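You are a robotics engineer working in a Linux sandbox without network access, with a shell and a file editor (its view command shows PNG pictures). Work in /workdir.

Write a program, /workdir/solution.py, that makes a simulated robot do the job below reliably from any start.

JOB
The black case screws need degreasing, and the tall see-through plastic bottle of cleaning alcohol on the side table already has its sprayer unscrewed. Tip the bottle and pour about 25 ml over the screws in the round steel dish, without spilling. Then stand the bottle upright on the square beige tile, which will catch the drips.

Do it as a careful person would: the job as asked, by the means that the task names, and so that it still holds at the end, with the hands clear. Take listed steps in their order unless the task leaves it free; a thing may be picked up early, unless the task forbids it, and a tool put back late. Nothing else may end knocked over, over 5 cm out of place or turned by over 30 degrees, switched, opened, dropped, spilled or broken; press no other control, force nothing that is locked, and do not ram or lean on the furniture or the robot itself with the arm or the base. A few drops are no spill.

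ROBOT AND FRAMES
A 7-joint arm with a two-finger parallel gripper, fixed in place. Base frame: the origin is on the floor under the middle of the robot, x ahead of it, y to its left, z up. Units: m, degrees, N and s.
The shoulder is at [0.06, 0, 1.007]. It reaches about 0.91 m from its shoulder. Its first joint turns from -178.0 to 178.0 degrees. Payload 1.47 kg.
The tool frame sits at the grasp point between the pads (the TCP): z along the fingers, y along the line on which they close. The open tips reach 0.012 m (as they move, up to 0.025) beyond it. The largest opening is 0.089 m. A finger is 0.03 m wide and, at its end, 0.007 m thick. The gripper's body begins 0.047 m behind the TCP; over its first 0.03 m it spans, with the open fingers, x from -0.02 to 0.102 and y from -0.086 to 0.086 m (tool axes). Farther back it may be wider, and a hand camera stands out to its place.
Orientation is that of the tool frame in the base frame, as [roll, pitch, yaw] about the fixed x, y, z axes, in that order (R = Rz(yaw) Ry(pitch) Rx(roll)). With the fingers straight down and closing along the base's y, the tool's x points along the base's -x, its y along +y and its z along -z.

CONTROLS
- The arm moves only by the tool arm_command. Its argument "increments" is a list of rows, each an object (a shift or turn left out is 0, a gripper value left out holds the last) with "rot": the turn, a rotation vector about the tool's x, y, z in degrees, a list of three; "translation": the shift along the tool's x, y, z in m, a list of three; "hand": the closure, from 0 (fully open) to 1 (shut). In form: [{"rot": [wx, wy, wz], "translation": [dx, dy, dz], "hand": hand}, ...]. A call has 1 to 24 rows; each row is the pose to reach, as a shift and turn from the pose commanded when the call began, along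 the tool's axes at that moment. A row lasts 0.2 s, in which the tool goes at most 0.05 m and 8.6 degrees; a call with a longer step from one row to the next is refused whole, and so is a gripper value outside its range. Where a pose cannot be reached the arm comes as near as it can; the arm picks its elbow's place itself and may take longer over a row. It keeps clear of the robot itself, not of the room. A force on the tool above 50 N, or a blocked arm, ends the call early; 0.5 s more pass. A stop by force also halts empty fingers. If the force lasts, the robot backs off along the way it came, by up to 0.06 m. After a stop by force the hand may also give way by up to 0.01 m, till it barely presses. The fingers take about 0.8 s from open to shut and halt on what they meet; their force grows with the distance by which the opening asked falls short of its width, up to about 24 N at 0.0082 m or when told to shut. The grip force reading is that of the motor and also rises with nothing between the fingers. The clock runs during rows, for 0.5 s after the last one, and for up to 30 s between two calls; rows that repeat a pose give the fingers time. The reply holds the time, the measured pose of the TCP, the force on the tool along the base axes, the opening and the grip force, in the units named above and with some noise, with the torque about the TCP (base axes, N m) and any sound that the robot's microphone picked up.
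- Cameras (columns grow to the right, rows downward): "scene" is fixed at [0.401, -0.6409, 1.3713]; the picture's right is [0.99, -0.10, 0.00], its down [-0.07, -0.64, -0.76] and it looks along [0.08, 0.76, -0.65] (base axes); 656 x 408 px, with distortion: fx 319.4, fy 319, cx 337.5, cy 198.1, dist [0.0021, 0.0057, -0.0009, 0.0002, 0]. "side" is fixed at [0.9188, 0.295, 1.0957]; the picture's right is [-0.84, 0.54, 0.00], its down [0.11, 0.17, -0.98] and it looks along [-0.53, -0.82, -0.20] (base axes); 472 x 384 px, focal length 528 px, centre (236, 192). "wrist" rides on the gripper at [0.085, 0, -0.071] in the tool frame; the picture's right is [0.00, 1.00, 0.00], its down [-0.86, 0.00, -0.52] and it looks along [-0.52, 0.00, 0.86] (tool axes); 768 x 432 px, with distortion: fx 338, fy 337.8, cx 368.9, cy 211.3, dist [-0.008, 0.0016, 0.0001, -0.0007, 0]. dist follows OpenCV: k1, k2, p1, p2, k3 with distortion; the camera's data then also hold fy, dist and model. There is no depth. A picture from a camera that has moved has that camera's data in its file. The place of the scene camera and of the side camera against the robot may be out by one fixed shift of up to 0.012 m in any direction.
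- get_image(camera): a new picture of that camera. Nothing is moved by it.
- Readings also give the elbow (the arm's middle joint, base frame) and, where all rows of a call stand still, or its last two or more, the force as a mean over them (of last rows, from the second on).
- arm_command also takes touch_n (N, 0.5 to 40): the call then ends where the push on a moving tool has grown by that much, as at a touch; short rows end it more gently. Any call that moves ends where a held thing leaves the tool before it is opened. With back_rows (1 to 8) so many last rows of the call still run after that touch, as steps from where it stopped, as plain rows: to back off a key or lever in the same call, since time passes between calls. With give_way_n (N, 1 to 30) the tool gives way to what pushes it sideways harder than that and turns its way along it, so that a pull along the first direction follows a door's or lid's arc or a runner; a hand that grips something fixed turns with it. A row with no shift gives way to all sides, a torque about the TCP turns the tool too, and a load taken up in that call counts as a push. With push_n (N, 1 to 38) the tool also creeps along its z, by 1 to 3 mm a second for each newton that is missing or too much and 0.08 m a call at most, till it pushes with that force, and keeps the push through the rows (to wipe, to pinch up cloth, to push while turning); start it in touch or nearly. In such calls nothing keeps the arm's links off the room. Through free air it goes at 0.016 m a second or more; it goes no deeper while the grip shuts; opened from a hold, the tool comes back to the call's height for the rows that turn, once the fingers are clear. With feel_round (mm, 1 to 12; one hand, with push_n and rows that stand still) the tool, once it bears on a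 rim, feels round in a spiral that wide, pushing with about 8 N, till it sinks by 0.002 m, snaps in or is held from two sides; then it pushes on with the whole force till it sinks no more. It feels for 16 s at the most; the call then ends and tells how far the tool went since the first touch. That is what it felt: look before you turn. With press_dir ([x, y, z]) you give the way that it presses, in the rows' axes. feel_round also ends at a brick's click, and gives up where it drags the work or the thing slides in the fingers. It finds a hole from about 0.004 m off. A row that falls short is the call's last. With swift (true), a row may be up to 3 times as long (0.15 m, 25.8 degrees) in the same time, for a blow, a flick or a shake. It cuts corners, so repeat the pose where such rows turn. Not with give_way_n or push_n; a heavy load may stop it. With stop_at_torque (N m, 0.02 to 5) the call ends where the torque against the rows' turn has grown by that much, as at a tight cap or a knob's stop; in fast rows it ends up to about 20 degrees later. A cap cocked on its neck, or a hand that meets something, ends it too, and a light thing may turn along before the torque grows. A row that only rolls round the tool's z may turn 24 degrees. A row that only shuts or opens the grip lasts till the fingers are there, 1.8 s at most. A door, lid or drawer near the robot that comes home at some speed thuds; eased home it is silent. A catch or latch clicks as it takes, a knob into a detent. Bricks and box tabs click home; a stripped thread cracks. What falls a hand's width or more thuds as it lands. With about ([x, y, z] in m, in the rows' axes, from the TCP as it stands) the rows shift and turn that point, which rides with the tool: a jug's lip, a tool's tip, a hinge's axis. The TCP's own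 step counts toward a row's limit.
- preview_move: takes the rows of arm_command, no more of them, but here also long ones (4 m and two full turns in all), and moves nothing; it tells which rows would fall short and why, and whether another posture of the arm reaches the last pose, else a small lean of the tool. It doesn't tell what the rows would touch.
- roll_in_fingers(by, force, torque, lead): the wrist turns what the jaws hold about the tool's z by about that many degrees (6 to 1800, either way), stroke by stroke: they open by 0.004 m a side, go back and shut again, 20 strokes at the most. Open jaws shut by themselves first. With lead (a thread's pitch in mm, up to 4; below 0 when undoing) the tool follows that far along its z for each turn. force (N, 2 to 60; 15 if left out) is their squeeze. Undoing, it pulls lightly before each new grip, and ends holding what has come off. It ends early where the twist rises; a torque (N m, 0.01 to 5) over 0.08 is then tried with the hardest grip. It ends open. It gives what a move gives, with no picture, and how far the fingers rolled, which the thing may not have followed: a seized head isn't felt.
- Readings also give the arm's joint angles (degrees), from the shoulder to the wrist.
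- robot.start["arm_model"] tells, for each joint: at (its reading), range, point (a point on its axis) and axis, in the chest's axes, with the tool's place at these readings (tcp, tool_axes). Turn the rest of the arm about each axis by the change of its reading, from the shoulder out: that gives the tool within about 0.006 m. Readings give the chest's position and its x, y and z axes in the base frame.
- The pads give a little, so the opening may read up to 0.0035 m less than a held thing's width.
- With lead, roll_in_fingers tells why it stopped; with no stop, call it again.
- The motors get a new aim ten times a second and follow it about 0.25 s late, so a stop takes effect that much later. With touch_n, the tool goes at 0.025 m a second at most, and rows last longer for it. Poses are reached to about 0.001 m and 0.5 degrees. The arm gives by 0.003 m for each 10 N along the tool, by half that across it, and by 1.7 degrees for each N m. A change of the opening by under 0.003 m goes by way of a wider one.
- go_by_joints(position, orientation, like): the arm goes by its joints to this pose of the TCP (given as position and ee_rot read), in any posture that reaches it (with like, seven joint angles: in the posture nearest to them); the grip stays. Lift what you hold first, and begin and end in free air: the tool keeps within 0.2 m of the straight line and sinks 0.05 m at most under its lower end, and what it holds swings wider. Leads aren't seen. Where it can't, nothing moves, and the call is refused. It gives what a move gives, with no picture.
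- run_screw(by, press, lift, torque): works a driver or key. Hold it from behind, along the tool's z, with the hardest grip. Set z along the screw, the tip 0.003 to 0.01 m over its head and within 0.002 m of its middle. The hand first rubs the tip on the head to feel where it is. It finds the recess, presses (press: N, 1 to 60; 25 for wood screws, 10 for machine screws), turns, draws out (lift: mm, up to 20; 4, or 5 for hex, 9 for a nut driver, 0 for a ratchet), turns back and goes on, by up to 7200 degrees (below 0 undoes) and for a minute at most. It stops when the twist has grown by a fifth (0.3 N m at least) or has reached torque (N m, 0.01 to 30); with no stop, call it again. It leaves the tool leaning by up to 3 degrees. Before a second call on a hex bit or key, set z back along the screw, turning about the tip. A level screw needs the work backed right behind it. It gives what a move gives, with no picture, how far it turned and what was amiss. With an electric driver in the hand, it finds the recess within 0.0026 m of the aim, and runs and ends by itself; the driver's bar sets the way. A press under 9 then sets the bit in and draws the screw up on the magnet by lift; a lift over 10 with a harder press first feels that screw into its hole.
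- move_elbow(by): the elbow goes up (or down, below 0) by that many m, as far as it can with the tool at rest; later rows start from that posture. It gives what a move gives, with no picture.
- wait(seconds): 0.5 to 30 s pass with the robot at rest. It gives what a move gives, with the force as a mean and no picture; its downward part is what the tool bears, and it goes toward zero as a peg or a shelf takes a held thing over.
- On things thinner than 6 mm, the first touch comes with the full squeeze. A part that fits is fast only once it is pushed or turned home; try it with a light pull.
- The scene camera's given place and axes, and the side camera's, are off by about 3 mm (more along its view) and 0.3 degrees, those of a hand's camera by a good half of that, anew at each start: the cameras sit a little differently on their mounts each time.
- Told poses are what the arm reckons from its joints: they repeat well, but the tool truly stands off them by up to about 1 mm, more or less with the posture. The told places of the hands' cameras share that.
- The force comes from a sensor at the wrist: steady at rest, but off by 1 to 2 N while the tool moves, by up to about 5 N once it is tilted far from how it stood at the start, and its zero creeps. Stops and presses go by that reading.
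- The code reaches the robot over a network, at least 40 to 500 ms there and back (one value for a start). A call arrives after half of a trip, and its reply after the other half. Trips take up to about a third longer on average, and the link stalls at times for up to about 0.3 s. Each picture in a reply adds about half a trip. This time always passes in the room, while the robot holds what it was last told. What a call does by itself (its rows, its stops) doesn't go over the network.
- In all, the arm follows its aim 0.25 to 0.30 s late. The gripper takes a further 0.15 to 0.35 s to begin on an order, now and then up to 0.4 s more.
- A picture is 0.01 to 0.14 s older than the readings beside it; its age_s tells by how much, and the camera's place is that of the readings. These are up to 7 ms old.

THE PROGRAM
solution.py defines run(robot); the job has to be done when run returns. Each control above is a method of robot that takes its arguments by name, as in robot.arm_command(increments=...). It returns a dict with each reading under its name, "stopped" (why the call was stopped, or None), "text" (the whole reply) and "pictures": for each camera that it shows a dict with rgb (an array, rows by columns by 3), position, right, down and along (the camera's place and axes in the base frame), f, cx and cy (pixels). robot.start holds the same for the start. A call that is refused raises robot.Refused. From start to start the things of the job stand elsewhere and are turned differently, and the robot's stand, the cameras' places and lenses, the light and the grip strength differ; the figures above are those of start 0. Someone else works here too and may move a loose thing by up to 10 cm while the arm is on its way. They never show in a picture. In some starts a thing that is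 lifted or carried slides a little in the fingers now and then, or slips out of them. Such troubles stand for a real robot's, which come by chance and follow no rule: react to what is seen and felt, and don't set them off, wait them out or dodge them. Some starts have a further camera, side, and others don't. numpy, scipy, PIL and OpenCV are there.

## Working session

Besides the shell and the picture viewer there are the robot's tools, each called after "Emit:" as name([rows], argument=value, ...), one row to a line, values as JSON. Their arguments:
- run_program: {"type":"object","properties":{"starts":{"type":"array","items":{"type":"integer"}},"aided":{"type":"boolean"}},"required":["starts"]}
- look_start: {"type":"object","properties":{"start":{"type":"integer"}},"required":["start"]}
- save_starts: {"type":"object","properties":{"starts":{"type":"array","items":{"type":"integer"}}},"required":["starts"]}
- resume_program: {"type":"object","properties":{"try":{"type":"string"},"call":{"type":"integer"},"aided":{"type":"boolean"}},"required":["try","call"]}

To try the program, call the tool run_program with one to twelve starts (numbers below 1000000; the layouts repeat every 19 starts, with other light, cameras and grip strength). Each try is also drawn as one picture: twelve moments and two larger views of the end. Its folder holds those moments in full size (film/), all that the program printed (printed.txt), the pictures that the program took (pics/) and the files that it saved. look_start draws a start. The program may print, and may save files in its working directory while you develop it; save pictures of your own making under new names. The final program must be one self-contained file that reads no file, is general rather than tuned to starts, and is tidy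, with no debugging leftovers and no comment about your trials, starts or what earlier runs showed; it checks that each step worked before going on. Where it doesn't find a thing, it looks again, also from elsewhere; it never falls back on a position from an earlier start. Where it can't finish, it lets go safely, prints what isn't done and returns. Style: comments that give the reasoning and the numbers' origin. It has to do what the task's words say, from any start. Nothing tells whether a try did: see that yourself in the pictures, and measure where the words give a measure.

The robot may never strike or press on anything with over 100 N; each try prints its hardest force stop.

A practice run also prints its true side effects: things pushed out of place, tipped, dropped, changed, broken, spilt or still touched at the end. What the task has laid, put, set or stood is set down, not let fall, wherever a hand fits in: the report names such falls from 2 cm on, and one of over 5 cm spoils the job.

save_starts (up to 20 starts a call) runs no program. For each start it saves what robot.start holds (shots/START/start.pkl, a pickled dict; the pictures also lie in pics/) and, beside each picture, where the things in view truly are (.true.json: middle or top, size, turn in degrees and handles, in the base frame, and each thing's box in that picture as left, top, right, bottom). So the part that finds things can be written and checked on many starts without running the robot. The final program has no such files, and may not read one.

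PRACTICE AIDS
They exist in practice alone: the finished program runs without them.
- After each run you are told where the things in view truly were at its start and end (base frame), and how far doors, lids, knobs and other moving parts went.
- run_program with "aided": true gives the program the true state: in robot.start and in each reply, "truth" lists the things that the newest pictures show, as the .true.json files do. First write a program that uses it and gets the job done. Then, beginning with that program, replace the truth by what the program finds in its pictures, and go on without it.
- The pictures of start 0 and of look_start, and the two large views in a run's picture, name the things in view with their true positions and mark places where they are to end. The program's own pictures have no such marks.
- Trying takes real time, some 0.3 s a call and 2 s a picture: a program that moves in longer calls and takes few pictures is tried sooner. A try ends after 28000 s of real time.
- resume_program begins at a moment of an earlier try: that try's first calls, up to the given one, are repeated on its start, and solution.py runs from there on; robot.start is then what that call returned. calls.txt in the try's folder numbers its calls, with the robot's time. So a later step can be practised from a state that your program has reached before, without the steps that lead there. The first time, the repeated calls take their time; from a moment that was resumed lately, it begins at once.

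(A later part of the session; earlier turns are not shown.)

Emit:
run_program(starts=[37,34,32,23,27,30], aided=true)

```text
start 37: the program ran to its end; ended at 129 s after 80 calls; force stops 0; side effects: none; picture: runs/022_start37/film.png
truly, at the start (base frame, m): spray bottle middle [0.537, -0.495, 0.865], turned 135.0 degrees; screw dish middle [0.392, -0.429, 0.793], turned 45.0 degrees; ceramic tile middle [0.544, -0.304, 0.784], turned 135.0 degrees
truly, at the end (base frame, m): spray bottle middle [0.546, -0.304, 0.873], turned 148.0 degrees; screw dish middle [0.392, -0.429, 0.793], turned 45.0 degrees; ceramic tile middle [0.544, -0.304, 0.784], turned 135.0 degrees; back cover screw middle [0.402, -0.419, 0.79], turned 45.0 degrees; back cover screw middle [0.382, -0.419, 0.79], turned 45.0 degrees; back cover screw middle [0.402, -0.438, 0.79], turned 45.0 degrees; back cover screw middle [0.382, -0.438, 0.79], turned 45.0 degrees; black plug middle [0.374, -0.517, 0.801], turned -45.0 degrees; black mains lead middle [0.29, -0.487, 0.787]; travel adaptor middle [0.409, -0.552, 0.807], turned -45.0 degrees; appliance connector middle [0.293, -0.555, 0.785], turned 135.0 degrees; wire reel middle [0.448, -0.609, 0.806], turned 145.0 degrees; power strip switch middle [0.618, -0.594, 0.826], turned to -12.0 degrees (shut -12.0, open 12.0); television plug middle [0.573, -0.633, 0.838], turned 131.0 degrees
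truly, parts that move: power strip switch turns from -12 (shut) to 12 (open) degrees: -12 at the start, -12 to -12 on the way, -12 at the end; pliers handle turns from 0 (shut) to 14 (open) degrees: -0 at the start, -0 to -0 on the way, -0 at the end
The level, seen from the side, is down by 27.3 ml.
Poured 23.4 ml of the 25 ml asked for; the bottle stands on the tile.

start 34: the program ran to its end; ended at 195 s after 120 calls; force stops 0; side effects: none; picture: runs/022_start34/film.png
truly, at the start (base frame, m): spray bottle middle [0.537, -0.424, 0.865], turned 135.0 degrees; screw dish middle [0.368, -0.322, 0.793], turned 55.0 degrees; ceramic tile middle [0.544, -0.233, 0.784], turned 135.0 degrees; television cord middle [0.857, 0.111, 0.81]
truly, at the end (base frame, m): spray bottle middle [0.546, -0.234, 0.873], turned 155.0 degrees; screw dish middle [0.368, -0.322, 0.793], turned 55.0 degrees; ceramic tile middle [0.544, -0.233, 0.784], turned 135.0 degrees; black plug middle [0.374, -0.446, 0.801], turned -45.0 degrees; black mains lead middle [0.29, -0.416, 0.787]; travel adaptor middle [0.409, -0.481, 0.807], turned -45.0 degrees; appliance connector middle [0.293, -0.484, 0.785], turned 135.0 degrees; wire reel middle [0.448, -0.538, 0.806], turned 145.0 degrees; power strip switch middle [0.618, -0.523, 0.826], turned to -12.0 degrees (shut -12.0, open 12.0); television plug middle [0.573, -0.563, 0.838], turned 131.0 degrees; power strip middle [0.543, -0.589, 0.801], turned 131.0 degrees
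truly, parts that move: power strip switch turns from -12 (shut) to 12 (open) degrees: -12 at the start, -12 to -12 on the way, -12 at the end; pliers handle turns from 0 (shut) to 14 (open) degrees: -0 at the start, -0 to -0 on the way, -0 at the end
The level, seen from the side, is down by 26.8 ml.
Poured 23.8 ml of the 25 ml asked for; the bottle stands on the tile.

start 32: the program ran to its end; ended at 89 s after 45 calls; force stops 0; side effects: none; picture: runs/022_start32/film.png
truly, at the start (base frame, m): spray bottle middle [0.537, -0.424, 0.865], turned 135.0 degrees; screw dish middle [0.394, -0.317, 0.793], turned -109.0 degrees; ceramic tile middle [0.544, -0.233, 0.784], turned 135.0 degrees; back cover screw middle [0.381, -0.313, 0.79], turned -109.0 degrees; back cover screw middle [0.399, -0.304, 0.79], turned -109.0 degrees; back cover screw middle [0.389, -0.331, 0.79], turned -109.0 degrees; back cover screw middle [0.407, -0.322, 0.79], turned -109.0 degrees; black plug middle [0.374, -0.446, 0.801], turned -45.0 degrees; black mains lead middle [0.29, -0.416, 0.787]; travel adaptor middle [0.409, -0.481, 0.807], turned -45.0 degrees; appliance connector middle [0.293, -0.484, 0.785], turned 135.0 degrees; wire reel middle [0.448, -0.538, 0.806], turned 145.0 degrees; television plug middle [0.573, -0.563, 0.838], turned 131.0 degrees; power strip switch middle [0.618, -0.523, 0.826], turned to -12.0 degrees (shut -12.0, open 12.0)
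truly, at the end (base frame, m): spray bottle middle [0.548, -0.233, 0.873], turned 151.0 degrees; screw dish middle [0.394, -0.317, 0.793], turned -109.0 degrees; ceramic tile middle [0.544, -0.233, 0.784], turned 135.0 degrees; black plug middle [0.374, -0.446, 0.801], turned -45.0 degrees; black mains lead middle [0.29, -0.416, 0.787]; travel adaptor middle [0.409, -0.481, 0.807], turned -45.0 degrees; appliance connector middle [0.293, -0.484, 0.785], turned 135.0 degrees; wire reel middle [0.448, -0.538, 0.806], turned 145.0 degrees; power strip switch middle [0.618, -0.523, 0.826], turned to -12.0 degrees (shut -12.0, open 12.0); television plug middle [0.573, -0.563, 0.838], turned 131.0 degrees; power strip middle [0.543, -0.589, 0.801], turned 131.0 degrees
truly, parts that move: power strip switch turns from -12 (shut) to 12 (open) degrees: -12 at the start, -12 to -12 on the way, -12 at the end; pliers handle turns from 0 (shut) to 14 (open) degrees: -0 at the start, -0 to -0 on the way, -0 at the end
The level, seen from the side, is down by 19.7 ml.
Poured 23.2 ml of the 25 ml asked for; the bottle stands on the tile.

start 23: the program ran to its end; ended at 193 s after 98 calls; force stops 0; side effects: none; picture: runs/022_start23/film.png
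truly, at the start (base frame, m): spray bottle middle [0.13, -0.88, 0.865], turned 90.0 degrees; screw dish middle [0.091, -0.691, 0.793], turned 68.0 degrees; ceramic tile middle [0.27, -0.75, 0.784], turned 90.0 degrees; back cover screw middle [0.097, -0.678, 0.79], turned 68.0 degrees; back cover screw middle [0.078, -0.686, 0.79], turned 68.0 degrees; back cover screw middle [0.104, -0.696, 0.79], turned 68.0 degrees; back cover screw middle [0.086, -0.704, 0.79], turned 68.0 degrees; black mains lead middle [-0.038, -0.699, 0.787]
truly, at the end (base frame, m): spray bottle middle [0.272, -0.752, 0.873], turned 105.0 degrees; screw dish middle [0.091, -0.691, 0.793], turned 68.0 degrees; ceramic tile middle [0.27, -0.75, 0.784], turned 90.0 degrees; black plug middle [-0.001, -0.78, 0.801], turned -90.0 degrees; black mains lead middle [-0.038, -0.699, 0.787]; travel adaptor middle [-0.001, -0.829, 0.807], turned -90.0 degrees; appliance connector middle [-0.085, -0.75, 0.785], turned 90.0 degrees; wire reel middle [-0.014, -0.897, 0.806], turned 100.0 degrees; power strip switch middle [0.117, -1.007, 0.826], turned to -12.0 degrees (shut -12.0, open 12.0); television plug middle [0.058, -1.003, 0.838], turned 86.0 degrees
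truly, parts that move: spray head slides from 0 (shut) to 5 (open) mm: -0 at the start, -0 to -0 on the way, -0 at the end; torch button slides from 0 (shut) to 2 (open) mm: -0 at the start, -0 to -0 on the way, -0 at the end; power strip switch turns from -12 (shut) to 12 (open) degrees: -12 at the start, -12 to -12 on the way, -12 at the end; pliers handle turns from 0 (shut) to 14 (open) degrees: -0 at the start, -0 to -0 on the way, -0 at the end
The level, seen from the side, is down by 24.4 ml.
Poured 26.6 ml of the 25 ml asked for; the bottle stands on the tile.

start 27: the program ran to its end; ended at 74 s after 43 calls; force stops 0; side effects: none; picture: runs/022_start27/film.png
truly, at the start (base frame, m): spray bottle middle [0.643, -0.53, 0.865], turned 135.0 degrees; screw dish middle [0.575, -0.466, 0.793], turned 45.0 degrees; ceramic tile middle [0.651, -0.339, 0.784], turned 135.0 degrees; black mains lead middle [0.396, -0.522, 0.787]; black plug middle [0.48, -0.552, 0.801], turned -45.0 degrees; appliance connector middle [0.399, -0.59, 0.785], turned 135.0 degrees; back cover screw middle [0.565, -0.456, 0.79], turned 45.0 degrees; back cover screw middle [0.565, -0.476, 0.79], turned 46.0 degrees; travel adaptor middle [0.515, -0.587, 0.807], turned -45.0 degrees; back cover screw middle [0.585, -0.456, 0.79], turned 46.0 degrees; back cover screw middle [0.585, -0.476, 0.79], turned 46.0 degrees
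truly, at the end (base frame, m): spray bottle middle [0.654, -0.338, 0.873], turned 149.0 degrees; screw dish middle [0.575, -0.466, 0.793], turned 45.0 degrees; ceramic tile middle [0.651, -0.339, 0.784], turned 135.0 degrees; back cover screw middle [0.565, -0.456, 0.79], turned 45.0 degrees; back cover screw middle [0.585, -0.476, 0.79], turned 46.0 degrees; black plug middle [0.48, -0.552, 0.801], turned -45.0 degrees; black mains lead middle [0.396, -0.522, 0.787]; travel adaptor middle [0.515, -0.587, 0.807], turned -45.0 degrees; appliance connector middle [0.399, -0.59, 0.785], turned 135.0 degrees; wire reel middle [0.554, -0.644, 0.806], turned 145.0 degrees; power strip switch middle [0.724, -0.63, 0.826], turned to -12.0 degrees (shut -12.0, open 12.0); television plug middle [0.679, -0.669, 0.838], turned 131.0 degrees
truly, parts that move: power strip switch turns from -12 (shut) to 12 (open) degrees: -12 at the start, -12 to -12 on the way, -12 at the end; pliers handle turns from 0 (shut) to 14 (open) degrees: -0 at the start, -0 to -0 on the way, -0 at the end
The level, seen from the side, is down by 20.9 ml.
Poured 24.2 ml of the 25 ml asked for; the bottle stands on the tile.

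start 30: the program ran to its end; ended at 86 s after 43 calls; force stops 0; side effects: none; picture: runs/022_start30/film.png
truly, at the start (base frame, m): spray bottle middle [0.608, -0.495, 0.865], turned 135.0 degrees; screw dish middle [0.494, -0.416, 0.793], turned -72.0 degrees; ceramic tile middle [0.615, -0.304, 0.784], turned 135.0 degrees; back cover screw middle [0.489, -0.402, 0.79], turned -72.0 degrees; back cover screw middle [0.48, -0.42, 0.79], turned -72.0 degrees; back cover screw middle [0.507, -0.411, 0.79], turned -72.0 degrees; back cover screw middle [0.498, -0.429, 0.79], turned -72.0 degrees; black mains lead middle [0.361, -0.487, 0.787]; black plug middle [0.445, -0.517, 0.801], turned -45.0 degrees; travel adaptor middle [0.48, -0.552, 0.807], turned -45.0 degrees; appliance connector middle [0.364, -0.555, 0.785], turned 135.0 degrees
truly, at the end (base frame, m): spray bottle middle [0.618, -0.305, 0.873], turned 151.0 degrees; screw dish middle [0.494, -0.416, 0.793], turned -72.0 degrees; ceramic tile middle [0.615, -0.304, 0.784], turned 135.0 degrees; back cover screw middle [0.48, -0.42, 0.79], turned -72.0 degrees; back cover screw middle [0.498, -0.429, 0.79], turned -72.0 degrees; black plug middle [0.445, -0.517, 0.801], turned -45.0 degrees; black mains lead middle [0.361, -0.487, 0.787]; travel adaptor middle [0.48, -0.552, 0.807], turned -45.0 degrees; appliance connector middle [0.364, -0.555, 0.785], turned 135.0 degrees; wire reel middle [0.518, -0.609, 0.806], turned 145.0 degrees; power strip switch middle [0.689, -0.594, 0.826], turned to -12.0 degrees (shut -12.0, open 12.0); television plug middle [0.644, -0.633, 0.838], turned 131.0 degrees
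truly, parts that move: power strip switch turns from -12 (shut) to 12 (open) degrees: -12 at the start, -12 to -12 on the way, -12 at the end; pliers handle turns from 0 (shut) to 14 (open) degrees: -0 at the start, -0 to -0 on the way, -0 at the end
The level, seen from the side, is down by 25.0 ml.
Poured 23.2 ml of the 25 ml asked for; the bottle stands on the tile.
```

```bash
cd /workdir && ls && wc -l head.py vision.py control.py dev.py && python3 brief.py 022
```

```text
__pycache__
brief.py
build.sh
common.py
control.py
dev.py
evalv.py
exp1.py
exp2.py
exp3.py
exp4.py
exp5.py
exp6.py
exp7.py
exp_base.py
fitprof.py
head.py
kin.py
lib.py
mont.py
pics
queue.json
runs
seq.sh
shots
slips.py
solution.py
start0
summ.py
t_dish.py
t_dish2.py
t_dish3.py
t_dish4.py
t_h2.py
t_held.py
t_lev.py
t_lev2.py
t_lev3.py
t_lev4.py
t_m.py
t_m2.py
t_mask.py
t_slip.py
t_tilt.py
vision.py
vision_old.py
   51 head.py
  368 vision.py
  614 control.py
   38 dev.py
 1071 total
022_start23 d.35 t.45 d.38 t.78 d.53 t.76 b.52 b.56 b.6 L138.5 b.59 h(86,3,15.4°,0.54) GRIP h(86,3,15.3°,0.54) L137.2 d.62 T87.48 h(87,3,18.0°,0.34) h(85,2,19.2°,0.60) L116.2 d.49 T89.18 h(94,-0,19.6°,0.30) h(90,-0,22.5°,0.55) b.56 b.58 b.54 h(85,3,14.8°,0.55) GRIP h(85,3,14.8°,0.55) h(61,6,16.1°,0.63) b.58 b.58 b.57 h(85,2,15.3°,0.51) GRIP h(85,2,15.1°,0.56) L111.2 t.82 h(80,1,16.7°,0.63) b.69 L113.4 t.91 | j3 -75 26 j4 129 j5 -5 174 j6 -53
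022_start27 d.62 d.79 t.81 b.56 b.64 b.63 L139.8 b.66 h(83,3,15.0°,0.58) GRIP h(83,3,15.0°,0.61) L138.4 d.53 T87.83 L114.9 t.87 b.72 L118.2 t.71 | j3 5 28 j4 149 j5 2 82 j6 -66
022_start30 d.61 d.79 t.84 b.54 b.6 b.64 L139.1 b.66 h(86,2,14.8°,0.55) GRIP h(85,3,14.7°,0.63) L137.9 d.62 T87.52 h(92,3,14.9°,0.55) L115.3 t.88 b.72 L113.6 t.77 | j3 9 28 j4 159 j5 1 61 j6 -74
022_start32 d.66 d.8 t.89 b.58 b.62 b.63 L138.8 b.52 h(90,2,15.1°,0.55) GRIP h(90,3,15.1°,0.63) L137.7 d.48 T87.62 L115.0 t.87 b.74 L118.5 t.28 | j3 2 22 j4 175 j5 -3 57 j6 -87
022_start34 d.61 d.82 t.87 b.68 b.71 b.68 L138.7 b.72 h(87,2,15.0°,0.55) GRIP h(86,2,14.8°,0.62) L138.6 h(53,4,14.8°,0.66) b.73 b.68 L139.6 b.71 h(88,4,15.2°,0.52) GRIP h(87,4,14.9°,0.62) L138.6 h(42,9,14.9°,0.66) b.71 b.68 L138.5 b.71 h(87,3,15.5°,0.52) GRIP h(86,4,15.4°,0.55) L137.7 h(82,2,18.8°,0.53) d.51 T87.53 h(82,2,21.5°,0.46) L117.6 h(80,2,23.2°,0.60) b.7 b.67 b.66 h(88,3,15.1°,0.57) GRIP h(87,3,15.2°,0.58) d.49 T88.76 h(86,4,17.0°,0.63) L114.3 t.82 b.75 L111.3 t.64 | j3 2 23 j4 175 j5 -3 56 j6 -88
022_start37 d.63 d.81 t.8 b.57 b.67 b.67 L137.8 b.73 h(84,3,14.9°,0.59) GRIP h(84,4,15.0°,0.64) L137.3 h(28,7,15.5°,0.61) b.69 b.68 L137.7 b.72 h(84,2,15.0°,0.60) GRIP h(84,2,14.8°,0.64) L137.0 d.57 T87.81 h(82,2,16.9°,0.60) L117.7 h(78,1,18.7°,0.47) d.52 T89.03 L113.9 h(74,0,21.9°,0.64) t.82 b.73 L110.0 t.53 | j3 9 26 j4 171 j5 -1 57 j6 -76
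```

```bash
cd /workdir && cat head.py && cat control.py | head -420
```

```text
"""Pours about 25 ml from the clear bottle over the screws in the steel dish, then stands the
bottle on the tile.

The wrist camera finds the things, watches how the bottle sits in the fingers, and reads the
liquid's level. The amount is set by how far and how long the bottle is tipped, and is checked by
that level. Lengths are in metres, and angles in degrees unless radians are named.
"""
import cv2
import numpy as np
from scipy.ndimage import map_coordinates
from scipy.optimize import least_squares, minimize
from scipy.spatial.transform import Rotation

UP = np.array([0.0, 0.0, 1.0])

# Sizes of the things, measured from pictures of them. Their places are never assumed.
TABLE_Z = 0.78
TILE_SIDE, TILE_THICK = 0.100, 0.008
DISH_RIM_R, DISH_RIM_H = 0.0415, 0.025
DISH_FLOOR_R, DISH_FLOOR_H = 0.027, 0.004
BOTTLE_H, BODY_R, BORE_R = 0.170, 0.033, 0.032
NECK_R, NECK_BORE_R, NECK_FOOT = 0.0125, 0.0113, 0.152
# Corners of the body's outline as (radius, height), from the foot up to the neck.
BODY_PROFILE = np.array([[0.032, 0.0], [BODY_R, 0.004], [BODY_R, 0.129], [0.0303, 0.140],
                         [NECK_R, NECK_FOOT]])
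ML_PER_METRE = np.pi * BORE_R ** 2 * 1e6


def unit(v):
    return v / np.linalg.norm(v, axis=-1, keepdims=True)


def apart(a, b):
    """The level distance between two places."""
    return float(np.linalg.norm(a[:2] - b[:2]))


def turn(axis, degrees):
    return Rotation.from_rotvec(np.radians(degrees) * unit(np.asarray(axis, float))).as_matrix()


def grid(*axes):
    """All combinations of the values given for each parameter, one to a row."""
    return np.stack(np.meshgrid(*axes, indexing="ij"), -1).reshape(-1, len(axes))


def span(half, step):
    n = int(round(half / step))
    return np.arange(-n, n + 1) * step


# ---------------------------------------------------------------------------------------------
# Moving
# ---------------------------------------------------------------------------------------------

SHOULDER = np.array([0.06, 0.0, 0.0])  # on the floor, under the first joint
MOST_ROWS, ROW_SECONDS = 24, 0.2


class Trouble(Exception):
    """A step that failed and could not be mended."""


class Dropped(Exception):
    """The bottle has left the fingers."""


def heading(azimuth):
    return turn(UP, azimuth)[:, 0]


def bearing(place):
    """The azimuth of a place, seen from the shoulder."""
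    x, y = place[:2] - SHOULDER[:2]
    return float(np.degrees(np.arctan2(y, x)))


def around_shoulder(azimuth, radius, z):
    return SHOULDER + radius * heading(azimuth) + z * UP


def hand_axes(azimuth, pitch):
    """Fingers pointing along `azimuth` and `pitch` below level, with the camera on top."""
    return turn(UP, azimuth) @ turn([0, 1, 0], pitch) @ [[0, 0, 1], [0, -1, 0], [1, 0, 0]]


class Arm:
    """Moves to poses of the base frame. A pose is the TCP's position and the tool's axes."""

    def __init__(self, robot):
        self.robot, self.reading, self.closure = robot, robot.start, 0.0
        self.holding = False
        self.aim = self.pose()  # rows count from the commanded pose, so that is kept track of

    def pose(self):
        axes = Rotation.from_euler("xyz", self.reading["ee_rot"], degrees=True).as_matrix()
        return np.array(self.reading["position"]), axes

    def width(self):
        return self.reading["gripper_width"]

    def take(self, reading):
        self.reading = reading
        if self.holding and self.width() < 1.2 * NECK_R:
            self.holding = False
            raise Dropped()

    def follow(self, poses, **options):
        """Runs through the poses, one to a row. Tells whether it got through without a stop."""
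        for first in range(0, len(poses), MOST_ROWS):
            batch, (origin, frame) = poses[first:first + MOST_ROWS], self.aim
            rows = [{"translation": (frame.T @ (position - origin)).tolist(),
                     "rot": Rotation.from_matrix(frame.T @ axes).as_rotvec(degrees=True).tolist(),
                     "hand": self.closure} for position, axes in batch]
            self.reading = self.robot.arm_command(increments=rows, **options)
            arrived = (not self.reading["stopped"]
                       and np.linalg.norm(self.pose()[0] - batch[-1][0]) < 0.008)
            self.aim = batch[-1] if arrived else self.pose()
            self.take(self.reading)
            if not arrived:
                return False
        return True

    def line(self, position, axes=None, step=0.025, twist=5):
        """A straight way from the commanded pose, in rows of at most `step` and `twist`."""
        origin, frame = self.aim
        swing = Rotation.from_matrix((frame if axes is None else axes) @ frame.T).as_rotvec()
        count = int(np.ceil(max(np.linalg.norm(position - origin) / step,
                                np.degrees(np.linalg.norm(swing)) / twist, 1)))
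        return [(origin + share * (position - origin),
                 Rotation.from_rotvec(share * swing).as_matrix() @ frame)
                for share in np.arange(1, count + 1) / count]

    def go(self, poses):
        """Follows a way that is meant to be free."""
        if not self.follow(poses):
            raise Trouble(f"the arm was held up ({self.reading['stopped'] or 'out of reach'})")

    def move(self, *target, **pace):
        self.go(self.line(*target, **pace))

    def grip(self, closure):
        self.closure, self.holding = closure, False
        self.follow([self.aim] * 2)

    def wait(self, seconds):
        self.take(self.robot.wait(seconds=seconds))

    def picture(self):
        return self.robot.get_image(camera="wrist")["pictures"]["wrist"]

    def change_posture(self, position, axes):
        """Goes there with the elbow up and the wrist unrolled, which leaves room for the pour."""
        like = [bearing(position), -40.0, 0.0, 155.0, 0.0, 0.0, 0.0]
        angles = Rotation.from_matrix(axes).as_euler("xyz", degrees=True)
        self.take(self.robot.go_by_joints(position=position.tolist(), orientation=angles.tolist(),
                                          like=like))
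        self.aim = self.pose()
        if np.linalg.norm(self.aim[0] - position) > 0.02:
            raise Trouble("the arm could not take up its working posture")


# ---------------------------------------------------------------------------------------------
# The job
# ---------------------------------------------------------------------------------------------

WANTED_ML = 25.0
SHORT_ML = 2.0  # less than this is not topped up: the level is only read to about 1.5 ml

# The liquid runs while its surface stands above the lip. Measured on this bottle: holding 138.3 ml,
# it begins to pour at 91.6 degrees; each degree more lifts another 12.4 ml above the lip; and what
# is above the lip drains with a time constant of 2.8 s.
ONSET_TILT, ONSET_ML, ML_PER_DEGREE, DRAIN_SECONDS = 91.6, 138.3, 12.4, 2.8
# A short pour well past the onset suffers half as much from an error of the tilt as one that is
# left to run out. It goes in and out at this many degrees a row, and stays for this many rows.
POUR_PACE, POUR_ROWS = 2.2, 5
LOOK_TILT = 70.0   # the dish is well in view of the wrist camera
BRINK_AHEAD = 4.0  # the last look at the grip comes this many degrees before the flow begins

# The bottle is gripped at its middle: as low as leaves its mouth in the wrist camera's picture.
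# The fingers point down enough to keep the wrist off the table.
GRIP_HEIGHT, GRIP_PITCH, GRIP_AHEAD = 0.085, 15.0, 0.003
# The pads are 0.03 m wide and reach 0.015 m past the axis, and the shoulder begins 0.044 m above
# the grip. After a slide of more than this, down or outwards, a second one could lose the bottle.
MOST_SLIDE = np.array([0.012, 0.007])
MOST_LEAN = 7.0       # beyond this the camera no longer sees enough of the liquid to read it
CARRY_HEIGHT = 0.055  # of the foot: clears the dish's rim even after a slide of 0.03 m
NEAREST = 0.42        # closer to the shoulder than this, the elbow is at the end of its range

# The hand is yawed so that the wrist stays in front of the shoulder, and tips the bottle to its
# right and a little forward, which brings the dish into the camera's view.
POUR_YAW, POUR_SIDE = -46.0, -58.0
# After that look it rolls about the bottle's axis until the pads lie nearly level. Then the lower
# pad bears the bottle, and a turn between the pads changes the tilt by only a quarter as much.
POUR_ROLL, ROLLED_AT_TILT = 17.0, 86.0
# The lip is as low as keeps the lower knuckle, 0.086 m from the TCP, 0.02 m above the tile. It is
# short of the dish's middle by the stream's throw.
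LIP_HEIGHT, LIP_SHORT = 0.088, 0.014

# A fit is the share of the outline that lies on edges. For each thing: its finder, a fit that
# clutter does not reach, and a lower one that will do where the thing was last seen.
FINDERS = {"tile": (find_tile, 0.66, 0.5), "dish": (find_dish, 0.48, 0.35),
           "bottle": (find_bottle, 0.45, 0.35)}
HELD_FIT = 0.3        # between the fingers there is nothing else to take for the bottle
MOVED_AT_MOST = 0.13  # someone may move a thing by 0.1 m; the rest is for the first sighting's error


def eased(value, begin, end):
    """Goes smoothly from 0 to 1 as `value` goes from `begin` to `end`."""
    share = float(np.clip((value - begin) / (end - begin), 0, 1))
    return share * share * (3 - 2 * share)


def onset_tilt(ml_inside):
    return ONSET_TILT + (ONSET_ML - ml_inside) / ML_PER_DEGREE


def overtilt_for(ml):
    """How many degrees past the onset give that much. The ways in and out count half."""
    over = np.linspace(0, 7, 71)
    seconds = ROW_SECONDS * (POUR_ROWS + over / POUR_PACE)
    return float(np.interp(ml, ML_PER_DEGREE * over * (1 - np.exp(-seconds / DRAIN_SECONDS)), over))


def overlooks(middle):
    """Poses from which the wrist camera takes in the table round `middle`."""
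    azimuth, radius = bearing(middle), np.clip(apart(middle, SHOULDER) - 0.16, NEAREST, 0.5)
    return [(around_shoulder(azimuth + shift, radius, z), hand_axes(azimuth + shift + yaw, 33))
            for shift, yaw, z in ((6, -5, 1.10), (15, -20, 1.10), (0, 10, 1.06), (6, -5, 1.18))]


class Job:
    def __init__(self, robot):
        self.arm = Arm(robot)
        self.places = {}       # where each thing was last seen to stand
        self.held = None       # the bottle's pose in the hand, as the camera sees it
        self.first_held = self.true_axis = self.foot_error = None  # noted on closing the fingers
        self.full = {}         # level readings before pouring, by the way that they were taken
        self.poured = None     # ml, from the first pour on
        self.on_tile = False

    # ----- looking

    def view(self, picture=None):
        """A view of the room, without the parts that the fingers and the held bottle cover."""
        view = View(picture or self.arm.picture())
        position, axes = self.arm.pose()
        half = self.arm.width() / 2
        # The corners of a finger, from its tip back to the knuckle.
        finger = np.vstack([grid([-0.016, 0.016], [half, half + 0.008], [0.015]),
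                            grid([-0.02, 0.02], [half, half + 0.02], [-0.047])])
        for side in (-1, 1):
            view.hide(position + (finger * [1, side, 1]) @ axes.T)
        if self.arm.holding:
            outline = held_outline(self.held[None], axes.T @ (view.origin - position))[0][0]
            view.hide(position + outline @ axes.T)
        return view

    def sight(self, name, view, middle=None, radius=MOVED_AT_MOST):
        """Looks for a thing round `middle`, or where it last was, and notes its place if found."""
        find, anywhere, in_place = FINDERS[name]
        last = self.places.get(name)
        pose, fit = find(view, last if middle is None else middle, radius)
        if pose is None:
            return False
        stayed = last is not None and apart(pose, last) < 0.008
        in_dish = name != "dish" and "dish" in self.places and apart(pose, self.places["dish"]) < 0.05
        if fit < (in_place if stayed else anywhere) or in_dish:
            return False
        self.places[name] = np.r_[pose[:2], TABLE_Z]
        if name == "bottle":
            self.seen_foot = pose
        return True

    def find_things(self):
        """Turns the camera to the front, finds the table by its tile or dish, and surveys it."""
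        arm = self.arm
        # Swinging round the shoulder to straight ahead keeps clear of furniture at the side.
        position, axes = arm.aim
        begin = np.array([bearing(position), apart(position, SHOULDER), position[2]])
        way = np.linspace(begin, [0, NEAREST, 1.13], int(abs(begin[0]) / 5) + 5)[1:]
        arm.go([(around_shoulder(*place), axes) for place in way])
        arm.change_posture(around_shoulder(0, 0.45, 1.12), hand_axes(-25, 30))
        for azimuth in (0, -20, -40, -60, -30, 0, 25, 50):
            axes = hand_axes(azimuth + (25 if azimuth > 0 else -25), 30)
            way = arm.line(around_shoulder(azimuth, 0.45, 1.12), axes)
            if len(way) > 1 and not arm.follow(way, touch_n=10):
                continue
            view = self.view()
            middle = view.origin + 0.3 * unit(view.axes[2] * [1, 1, 0])
            if self.sight("dish", view, middle, 0.6) or self.sight("tile", view, middle, 0.6):
                # A sighting from afar only says where to look; the survey has to find all anew.
                _, anchor = self.places.popitem()
                arm.change_posture(*overlooks(anchor)[0])
                if self.survey(anchor, ("dish", "tile", "bottle")):
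                    return
                self.places.clear()
        raise Trouble("the dish, the tile and the bottle were not all found")

    def survey(self, middle, names):
        """Looks at the table from above its near edge, from several places if need be. Tells
        whether all the named things were seen."""
        for pose in overlooks(middle):
            self.arm.move(*pose)
            view = self.view()
            names = [name for name in names if not self.sight(name, view, middle, 0.35)]
            if not names:
                return True
        return False

    def stand_off(self, place, back, height, pitch):
        """Brings the open hand in front of a standing bottle and looks."""
        azimuth = bearing(place)
        radius = max(apart(place, SHOULDER) - back, NEAREST)
        self.arm.move(around_shoulder(azimuth, radius, place[2] + height),
                      hand_axes(azimuth, pitch), step=0.02)
        return self.view()

    # ----- holding the bottle

    def pick_up(self, floor=TABLE_Z):
        """Closes in on the bottle by stages, with a look at each, and grips it."""
        for _ in range(6):
            if self.close_in(floor) and self.close_fingers(floor):
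                return
            self.back_off()
        raise Trouble("the bottle could not be gripped")

    def close_in(self, floor):
        stages = ((0.19, 0.22, 25), (0.13, 0.15, 20), (0.08, GRIP_HEIGHT + 0.005, GRIP_PITCH))
        for number, stage in enumerate(stages):
            aimed_at = np.r_[self.places["bottle"][:2], floor]
            view = self.stand_off(aimed_at, *stage)
            if not self.sight("bottle", view, aimed_at):
                if number == 0 and not self.survey(aimed_at, ["bottle"]):
                    raise Trouble("the bottle was not found again")
                return False
            if apart(self.places["bottle"], aimed_at) > 0.015:
                return False
            # A wrist that has rolled over on the way would run out of range while pouring.
            if number == 0 and abs(self.arm.reading["joint angles"][4]) > 90:
                self.arm.change_posture(*self.arm.aim)
            if number == 1 and self.poured is None:
                self.full["side"] = read_level(view, self.seen_foot, UP, False)
        return True

    def close_fingers(self, floor):
        arm, place = self.arm, np.r_[self.places["bottle"][:2], floor]
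        axes = hand_axes(bearing(place), GRIP_PITCH)
        position = place + GRIP_HEIGHT * UP - GRIP_AHEAD * heading(bearing(place))
        arm.move(position, axes, step=0.015)
        expected = np.r_[axes.T @ (place + BOTTLE_H * UP - position), np.radians(GRIP_PITCH)]
        held, fit = find_held(View(arm.picture(), arm.pose()), expected)
        if fit < HELD_FIT or np.linalg.norm(held[:3] - expected[:3]) > 0.008:
            return False
        arm.grip(1.0)
        picture = arm.picture()
        held, fit = find_held(View(picture, arm.pose()), held)
        if fit < HELD_FIT or abs(arm.width() - 2 * BODY_R) > 0.005:
            arm.grip(0.0)
            return False
        arm.holding, self.on_tile = True, False
        # The bottle still stands, so it is truly upright and at a known height. That takes the
        # camera's own error out of the tilt and of the foot's height from here on.
        self.held = self.first_held = held
        self.true_axis = arm.pose()[1].T @ UP
        self.foot_error = self.seen_foot_and_axis()[0][2] - floor
        if self.poured is None:
            self.full["above"] = read_level(View(picture), *self.seen_foot_and_axis(), True)
        return True

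    def back_off(self):
        """Draws the open fingers straight back from the bottle, then up over its mouth."""
        position, axes = self.arm.aim
        if position[2] < TABLE_Z + BOTTLE_H + 0.02:
            ahead = unit(axes[:, 2] * [1, 1, 0])
            inside = (self.places["bottle"] - position) @ ahead
            position = position - max(0.07 - inside, 0) * ahead + 0.005 * UP
            self.arm.follow(self.arm.line(position, step=0.015))
            self.arm.move(np.r_[self.arm.aim[0][:2], TABLE_Z + BOTTLE_H + 0.03])

    def seen_foot_and_axis(self):
        position, axes = self.arm.pose()
        axis = axes @ held_axis(self.held[3])
        return position + axes @ self.held[:3] - BOTTLE_H * axis, axis

    def foot(self):
        return self.seen_foot_and_axis()[0] - self.foot_error * UP

    def lean_change(self):
        return float(np.degrees(self.held[3] - self.first_held[3]))

    def tilt(self):
        axis = self.arm.pose()[1] @ turn([0, 1, 0], self.lean_change()) @ self.true_axis
        return float(np.degrees(np.arctan2(np.linalg.norm(axis[:2]), axis[2])))

    def upright(self, azimuth):
        """The tool's axes that hold the bottle upright."""
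        return hand_axes(azimuth, GRIP_PITCH + self.lean_change())

    def watch_grip(self):
        """Looks how the bottle sits. Returns the picture, and whether it has slipped. The fit's
        noise is not taken for a slip; it is twice as large with the liquid up along the wall."""
        picture = self.arm.picture()
        held, fit = find_held(View(picture, self.arm.pose()), self.held)
        x, _, z, lean = held - self.held
        shift = max(np.hypot(x, z), abs(lean) * BOTTLE_H / 2)
        slipped = fit > HELD_FIT and shift > (0.0016 if self.tilt() > 45 else 0.0008)
        if slipped:
            self.held = held
        return picture, slipped

    def grip_is_poor(self):
        slide = np.abs(seat(self.held) - seat(self.first_held))
        return bool((slide > MOST_SLIDE).any() or abs(self.lean_change()) > MOST_LEAN)

    def carry(self, place, height, step=0.02):
        """Holds the bottle upright with its foot `height` over `place`."""
        axes = self.upright(bearing(place))
        mouth = place + (height + self.foot_error + BOTTLE_H) * UP
        self.arm.move(mouth - axes @ self.held[:3], axes, step=step, twist=3)

    def put_down(self, place):
        """Lowers the bottle from above `place`, and lets go once it is felt and seen to stand at
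        that height. Tells whether it did."""
        arm, touched = self.arm, False
        for _ in range(5):
            self.watch_grip()
            gap = self.foot()[2] - place[2]
            if touched and abs(gap) < TILE_THICK / 2 and self.tilt() < 3:
                self.places["bottle"] = np.r_[self.foot()[:2], TABLE_Z]
                arm.grip(0.0)
                self.back_off()
                return True
            height = float(np.clip(gap, 0.006, 0.012))
            self.carry(place, height, step=0.01)
            # 2.5 N is just above the force reading's noise while the arm moves.
            way = arm.line(arm.aim[0] - (height + 0.006) * UP, step=0.002)
            touched = not arm.follow(way, touch_n=2.5)
        return False

    def put_back(self):
        if not self.put_down(self.places["bottle"]):
            raise Trouble("the bottle did not come to stand on the table")

    def lift_securely(self):
        """Ends with the bottle upright just above its place, in a grip that is good for pouring.
        After a slip, it is stood down and gripped anew. Returns the last picture."""
        for _ in range(10):
            if not self.arm.holding:
                self.pick_up()
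            self.carry(self.places["bottle"], CARRY_HEIGHT, step=0.01)
            picture, _ = self.watch_grip()
            if self.grip_is_poor():
                self.put_back()
            elif self.tilt() < 1.5:
                return picture
        raise Trouble("the bottle keeps slipping in the fingers")

    # ----- pouring

    def pouring_pose(self, tilt):
        """The tool's pose on the way from upright over the bottle's place (0) to over the dish."""
        home, dish = self.places["bottle"], self.places["dish"]
        share = eased(tilt, 0, LOOK_TILT)
        azimuth = bearing(home) + share * (bearing(dish) + POUR_YAW - bearing(home))
        towards = heading(azimuth + POUR_SIDE)
        tipping = turn(np.cross(UP, towards), tilt)
        axes = tipping @ self.upright(azimuth + POUR_ROLL * eased(tilt, LOOK_TILT, ROLLED_AT_TILT))
        # The foot's lowest edge stays at its carrying height until the lip is down.
        sine, cosine = np.sin(np.radians(tilt)), np.cos(np.radians(tilt))
```

```bash
cd /workdir && sed -n 420,620p control.py && cat dev.py && cat build.sh && cat exp5.py
```

```text
        sine, cosine = np.sin(np.radians(tilt)), np.cos(np.radians(tilt))
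        lip_height = max(CARRY_HEIGHT + BOTTLE_H * cosine + (BODY_R - NECK_R) * sine, LIP_HEIGHT)
        mouth = dish + lip_height * UP - LIP_SHORT * towards - NECK_R * tipping @ towards
        position = mouth - axes @ self.held[:3]
        start = home - self.upright(bearing(home)) @ self.held[:3]
        position[:2] = start[:2] + share * (position[:2] - start[:2])
        return position, axes

    def tip(self, begin, end, pace):
        """Tips the bottle by `pace` degrees a row, or slower where the way is long."""
        count = int(np.ceil(abs(end - begin) / pace))
        way = [self.pouring_pose(tilt) for tilt in np.linspace(begin, end, max(count, 1) + 1)]
        self.arm.go(self.arm.line(*way[0], step=0.015, twist=3)[:-1] + way[1:])

    def steady_at(self, tilt):
        """With the bottle tipped that far: makes up for any slip. Returns a picture that shows
        none, or None if the grip will not do."""
        for _ in range(3):
            picture, slipped = self.watch_grip()
            if self.grip_is_poor():
                break
            if not slipped:
                return picture
            self.arm.move(*self.pouring_pose(tilt), step=0.01, twist=2)
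        return None

    def aim_at_dish(self):
        """With the bottle half tipped: follows the dish if it has moved. Tells whether all is set."""
        for _ in range(3):
            picture, aimed_at = self.steady_at(LOOK_TILT), self.places["dish"]
            if picture is None:
                break
            if not self.sight("dish", self.view(picture)) and not self.search_for_dish():
                raise Trouble("the dish was not found again")
            self.arm.move(*self.pouring_pose(LOOK_TILT), step=0.015)
            if apart(self.places["dish"], aimed_at) < 0.01:
                return True
        return False

    def search_for_dish(self):
        """Looks from higher up, and from either side, then comes back."""
        position, axes = self.arm.aim
        ahead = heading(bearing(position))
        found = False
        for forward, left in ((0.0, -0.03), (-0.05, -0.08), (0.0, 0.1), (0.06, -0.05)):
            self.arm.move(position + 0.1 * UP + forward * ahead + left * np.cross(UP, ahead))
            found = self.sight("dish", self.view())
            if found:
                break
        self.arm.move(position, axes)
        return found

    def pour_once(self):
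        """Pours what is missing into the dish, and brings the bottle back upright. Tells whether
        it poured; a bad slip or a dish that keeps moving puts a stop to it beforehand."""
        done, onset = self.poured or 0.0, onset_tilt(self.reference() - (self.poured or 0.0))
        brink = onset - BRINK_AHEAD
        self.tip(0, LOOK_TILT, 3)
        ready = self.aim_at_dish()
        if ready:
            self.tip(LOOK_TILT, brink, 1.5)
            ready = self.steady_at(brink) is not None
            if ready:
                # The loaded arm misses a commanded tilt by a few tenths of a degree; its reading
                # tells by how much. One call holds the whole pour, so the link cannot stretch it.
                top = onset + overtilt_for(WANTED_ML - done) + brink - self.tilt()
                ramp = np.arange(top, brink, -POUR_PACE)
                self.poured = done
                self.arm.go([self.pouring_pose(tilt)
                             for tilt in np.r_[ramp[::-1], [top] * POUR_ROWS, ramp[1:], brink]])
            # The lip stays over the dish on the way back and during the look, for the last drops.
            self.tip(brink, LOOK_TILT, 2)
            self.watch_grip()
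        self.tip(LOOK_TILT, 0, 3)
        return ready

    def reference(self):
        """The level before pouring. Of two readings that disagree, the higher tips the less."""
        levels = [level for level in self.full.values() if level is not None]
        if not levels:
            raise Trouble("the liquid's level could not be read")
        return float(np.mean(levels)) if np.ptp(levels) < 6 else max(levels)

    def measure_poured(self):
        for _ in range(3):
            self.arm.wait(1.0)  # the liquid stops rocking
            picture = self.lift_securely()
            level = read_level(View(picture), *self.seen_foot_and_axis(), True)
            if level is not None:
                return self.reference() - level
            self.put_back()
        raise Trouble("the liquid's level could not be read after pouring")

    def pour(self):
        """Pours, reads the level, and tops up until the amount is right."""
        for _ in range(8):
            self.lift_securely()
            if self.pour_once():
                self.poured = max(self.measure_poured(), 0.0)
                if self.poured > WANTED_ML - SHORT_ML:
                    return
        raise Trouble("the amount could not be reached")

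    # ----- standing the bottle on the tile

    def look_for_tile(self):
        """The held bottle fills the middle of the picture, so the hand goes to the tile's right
        and nods, which shows the tile on the left."""
        tile = self.places["tile"]
        distance = apart(tile, SHOULDER)
        for back, side, z in ((0.03, 0.185, 0.95), (0.03, 0.21, 1.04), (0.09, 0.12, 1.04),
                              (-0.07, 0.16, 1.0), (0.0, 0.05, 1.04)):
            azimuth = bearing(tile) - np.degrees(np.arcsin(side / distance))
            radius = max(np.sqrt(distance ** 2 - side ** 2) - back, NEAREST + 0.02)
            self.arm.move(around_shoulder(azimuth, radius, z), hand_axes(azimuth, 37),
                          step=0.02, twist=3)
            if self.sight("tile", self.view(self.watch_grip()[0])):
                return
        raise Trouble("the tile was not found again")

    def stand_on_tile(self):
        for _ in range(3):
            self.carry(np.r_[self.foot()[:2], TABLE_Z], CARRY_HEIGHT)
            self.look_for_tile()
            self.carry(self.places["tile"], CARRY_HEIGHT)
            if self.put_down(self.places["tile"] + TILE_THICK * UP):
                return
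        raise Trouble("the bottle did not come to stand on the tile")

    def check_standing(self):
        """With the hand away: tells whether the bottle stands with its whole foot on the tile."""
        for back, height, pitch in ((0.13, 0.17, 25), (0.16, 0.24, 35)):
            top = self.places["bottle"] + TILE_THICK * UP
            view = self.stand_off(top, back, height, pitch)
            if self.sight("bottle", view, top):
                break
        else:
            raise Trouble("the bottle is not seen standing")
        level = read_level(view, self.seen_foot, UP, False)
        if level is not None:
            print(f"The level, seen from the side, is down by {self.reference() - level:.1f} ml.")
        view.hide(bottle_outline(self.seen_foot[None], view.origin)[0][0])
        self.sight("tile", view)
        self.on_tile = apart(self.places["bottle"], self.places["tile"]) < TILE_SIDE / 2 - BODY_R
        return self.on_tile

    # ----- the whole

    def recover(self):
        """After the bottle has left the fingers: opens, rises, and looks whether it stands."""
        position = self.arm.aim[0]
        self.arm.grip(0.0)
        self.arm.move(np.r_[position[:2], max(position[2], TABLE_Z + BOTTLE_H + 0.08)])
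        if not self.survey(np.r_[position[:2], TABLE_Z], ["bottle"]):
            raise Trouble("the bottle is not seen standing")

    def do(self):
        self.find_things()
        floor = TABLE_Z
        for _ in range(4):
            try:
                if not self.arm.holding:
                    self.pick_up(floor)
                if (self.poured or 0) <= WANTED_ML - SHORT_ML:
                    self.pour()
                self.stand_on_tile()
                if self.check_standing():
                    return
                floor = TABLE_Z + TILE_THICK / 2
            except Dropped:
                print("The bottle slipped out of the fingers.")
                self.recover()
        raise Trouble("the bottle does not stay on the tile")

    def let_go_safely(self):
        """Stands a bottle that is still held back where it came from."""
        if self.arm.holding:
            position = self.arm.aim[0]
            self.arm.move(position + 0.08 * UP, self.upright(bearing(position)), step=0.01, twist=3)
            self.carry(self.places["bottle"], CARRY_HEIGHT)
            self.put_back()


def run(robot):
    job = Job(robot)
    try:
        job.do()
    except (Trouble, robot.Refused) as trouble:
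        print(f"Not finished: {trouble}.")
        try:
            job.let_go_safely()
        except (Trouble, Dropped, robot.Refused) as more:
            print(f"The bottle could not be put back: {more or 'it slipped out'}.")
    print(f"Poured {job.poured or 0:.1f} ml of the {WANTED_ML:.0f} ml asked for; "
          f"the bottle {'stands' if job.on_tile else 'is not'} on the tile.")


# ---- development harness
import pickle, time, traceback
np.set_printoptions(precision=4,suppress=True,linewidth=200)
_out=open('notes.txt','w'); _LOG=[]
def note(*a): _out.write(' '.join(map(str,a))+'\n'); _out.flush()
class _Spy:
    def __init__(s,r): s.r=r; s.start=r.start; s.Refused=r.Refused; s.n=0
    def __getattr__(s,name):
        f=getattr(s.r,name)
        def g(**kw):
            r=f(**kw); s.n+=1
            who='>'.join(x.name for x in traceback.extract_stack()[:-1] if x.name in Job.__dict__ and x.name!='do')
            _LOG.append((who,{k:v for k,v in r.items() if k!='pictures'},s.n))
            if 'position' in r: note(s.n,who,len(kw.get('increments',[])),'t',r['t'],r['position'],'F',r['wrist_force'],'w',r['gripper_width'],np.round(r['joint angles']).astype(int),(r['stopped'] or '')[:70])
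            else:
                T={t['name']:t for t in r.get('truth',[])}
                note(s.n,who,'PIC',[(n[:6],T[n]['centre'],T[n]['tilt']) for n in('spray bottle','screw dish','ceramic tile') if n in T])
            return r
        return g
def _wrap(f,name,fmt):
    def g(*a,**k):
        t0=time.process_time(); r=f(*a,**k); note('   ##',name,fmt(r),'%.1fs'%(time.process_time()-t0)); return r
    return g
for _n in FINDERS: FINDERS[_n]=(_wrap(FINDERS[_n][0],_n,lambda r:(r[0],round(r[1],2))),)+FINDERS[_n][1:]
find_held=_wrap(find_held,'held',lambda r:((r[0]*[1e3,1e3,1e3,57.3]).round(1),(seat(r[0])*1e3).round(1),round(r[1],2)))
read_level=_wrap(read_level,'level',lambda r:r and round(r,1))
_run=run
_tilt=Job.tilt
def _t(self,*a):
    r=_tilt(self,*a)
    if r>80: note('   ## tilt %.2f'%r)
    return r
Job.tilt=_t
def run(robot):
    try: _run(_Spy(robot))
    finally: pickle.dump(_LOG,open('log.pkl','wb'))
#!/bin/sh
cd /workdir
if [ "$1" = dev ]; then cat head.py vision.py control.py dev.py > solution.py; else cat head.py vision.py control.py > solution.py; fi
python3 -m py_compile solution.py
# calibration only: pours on the bare table so that the report names the true amount
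_once=Job.pour_once
def _p(self):
    real=self.places['dish']; self.places['dish']=self.places['bottle']-0.03*heading(bearing(self.places['bottle']))
    try: return _once(self)
    finally: self.places['dish']=real
Job.pour_once=_p
Job.aim_at_dish=lambda self: self.steady_at(LOOK_TILT) is not None
```

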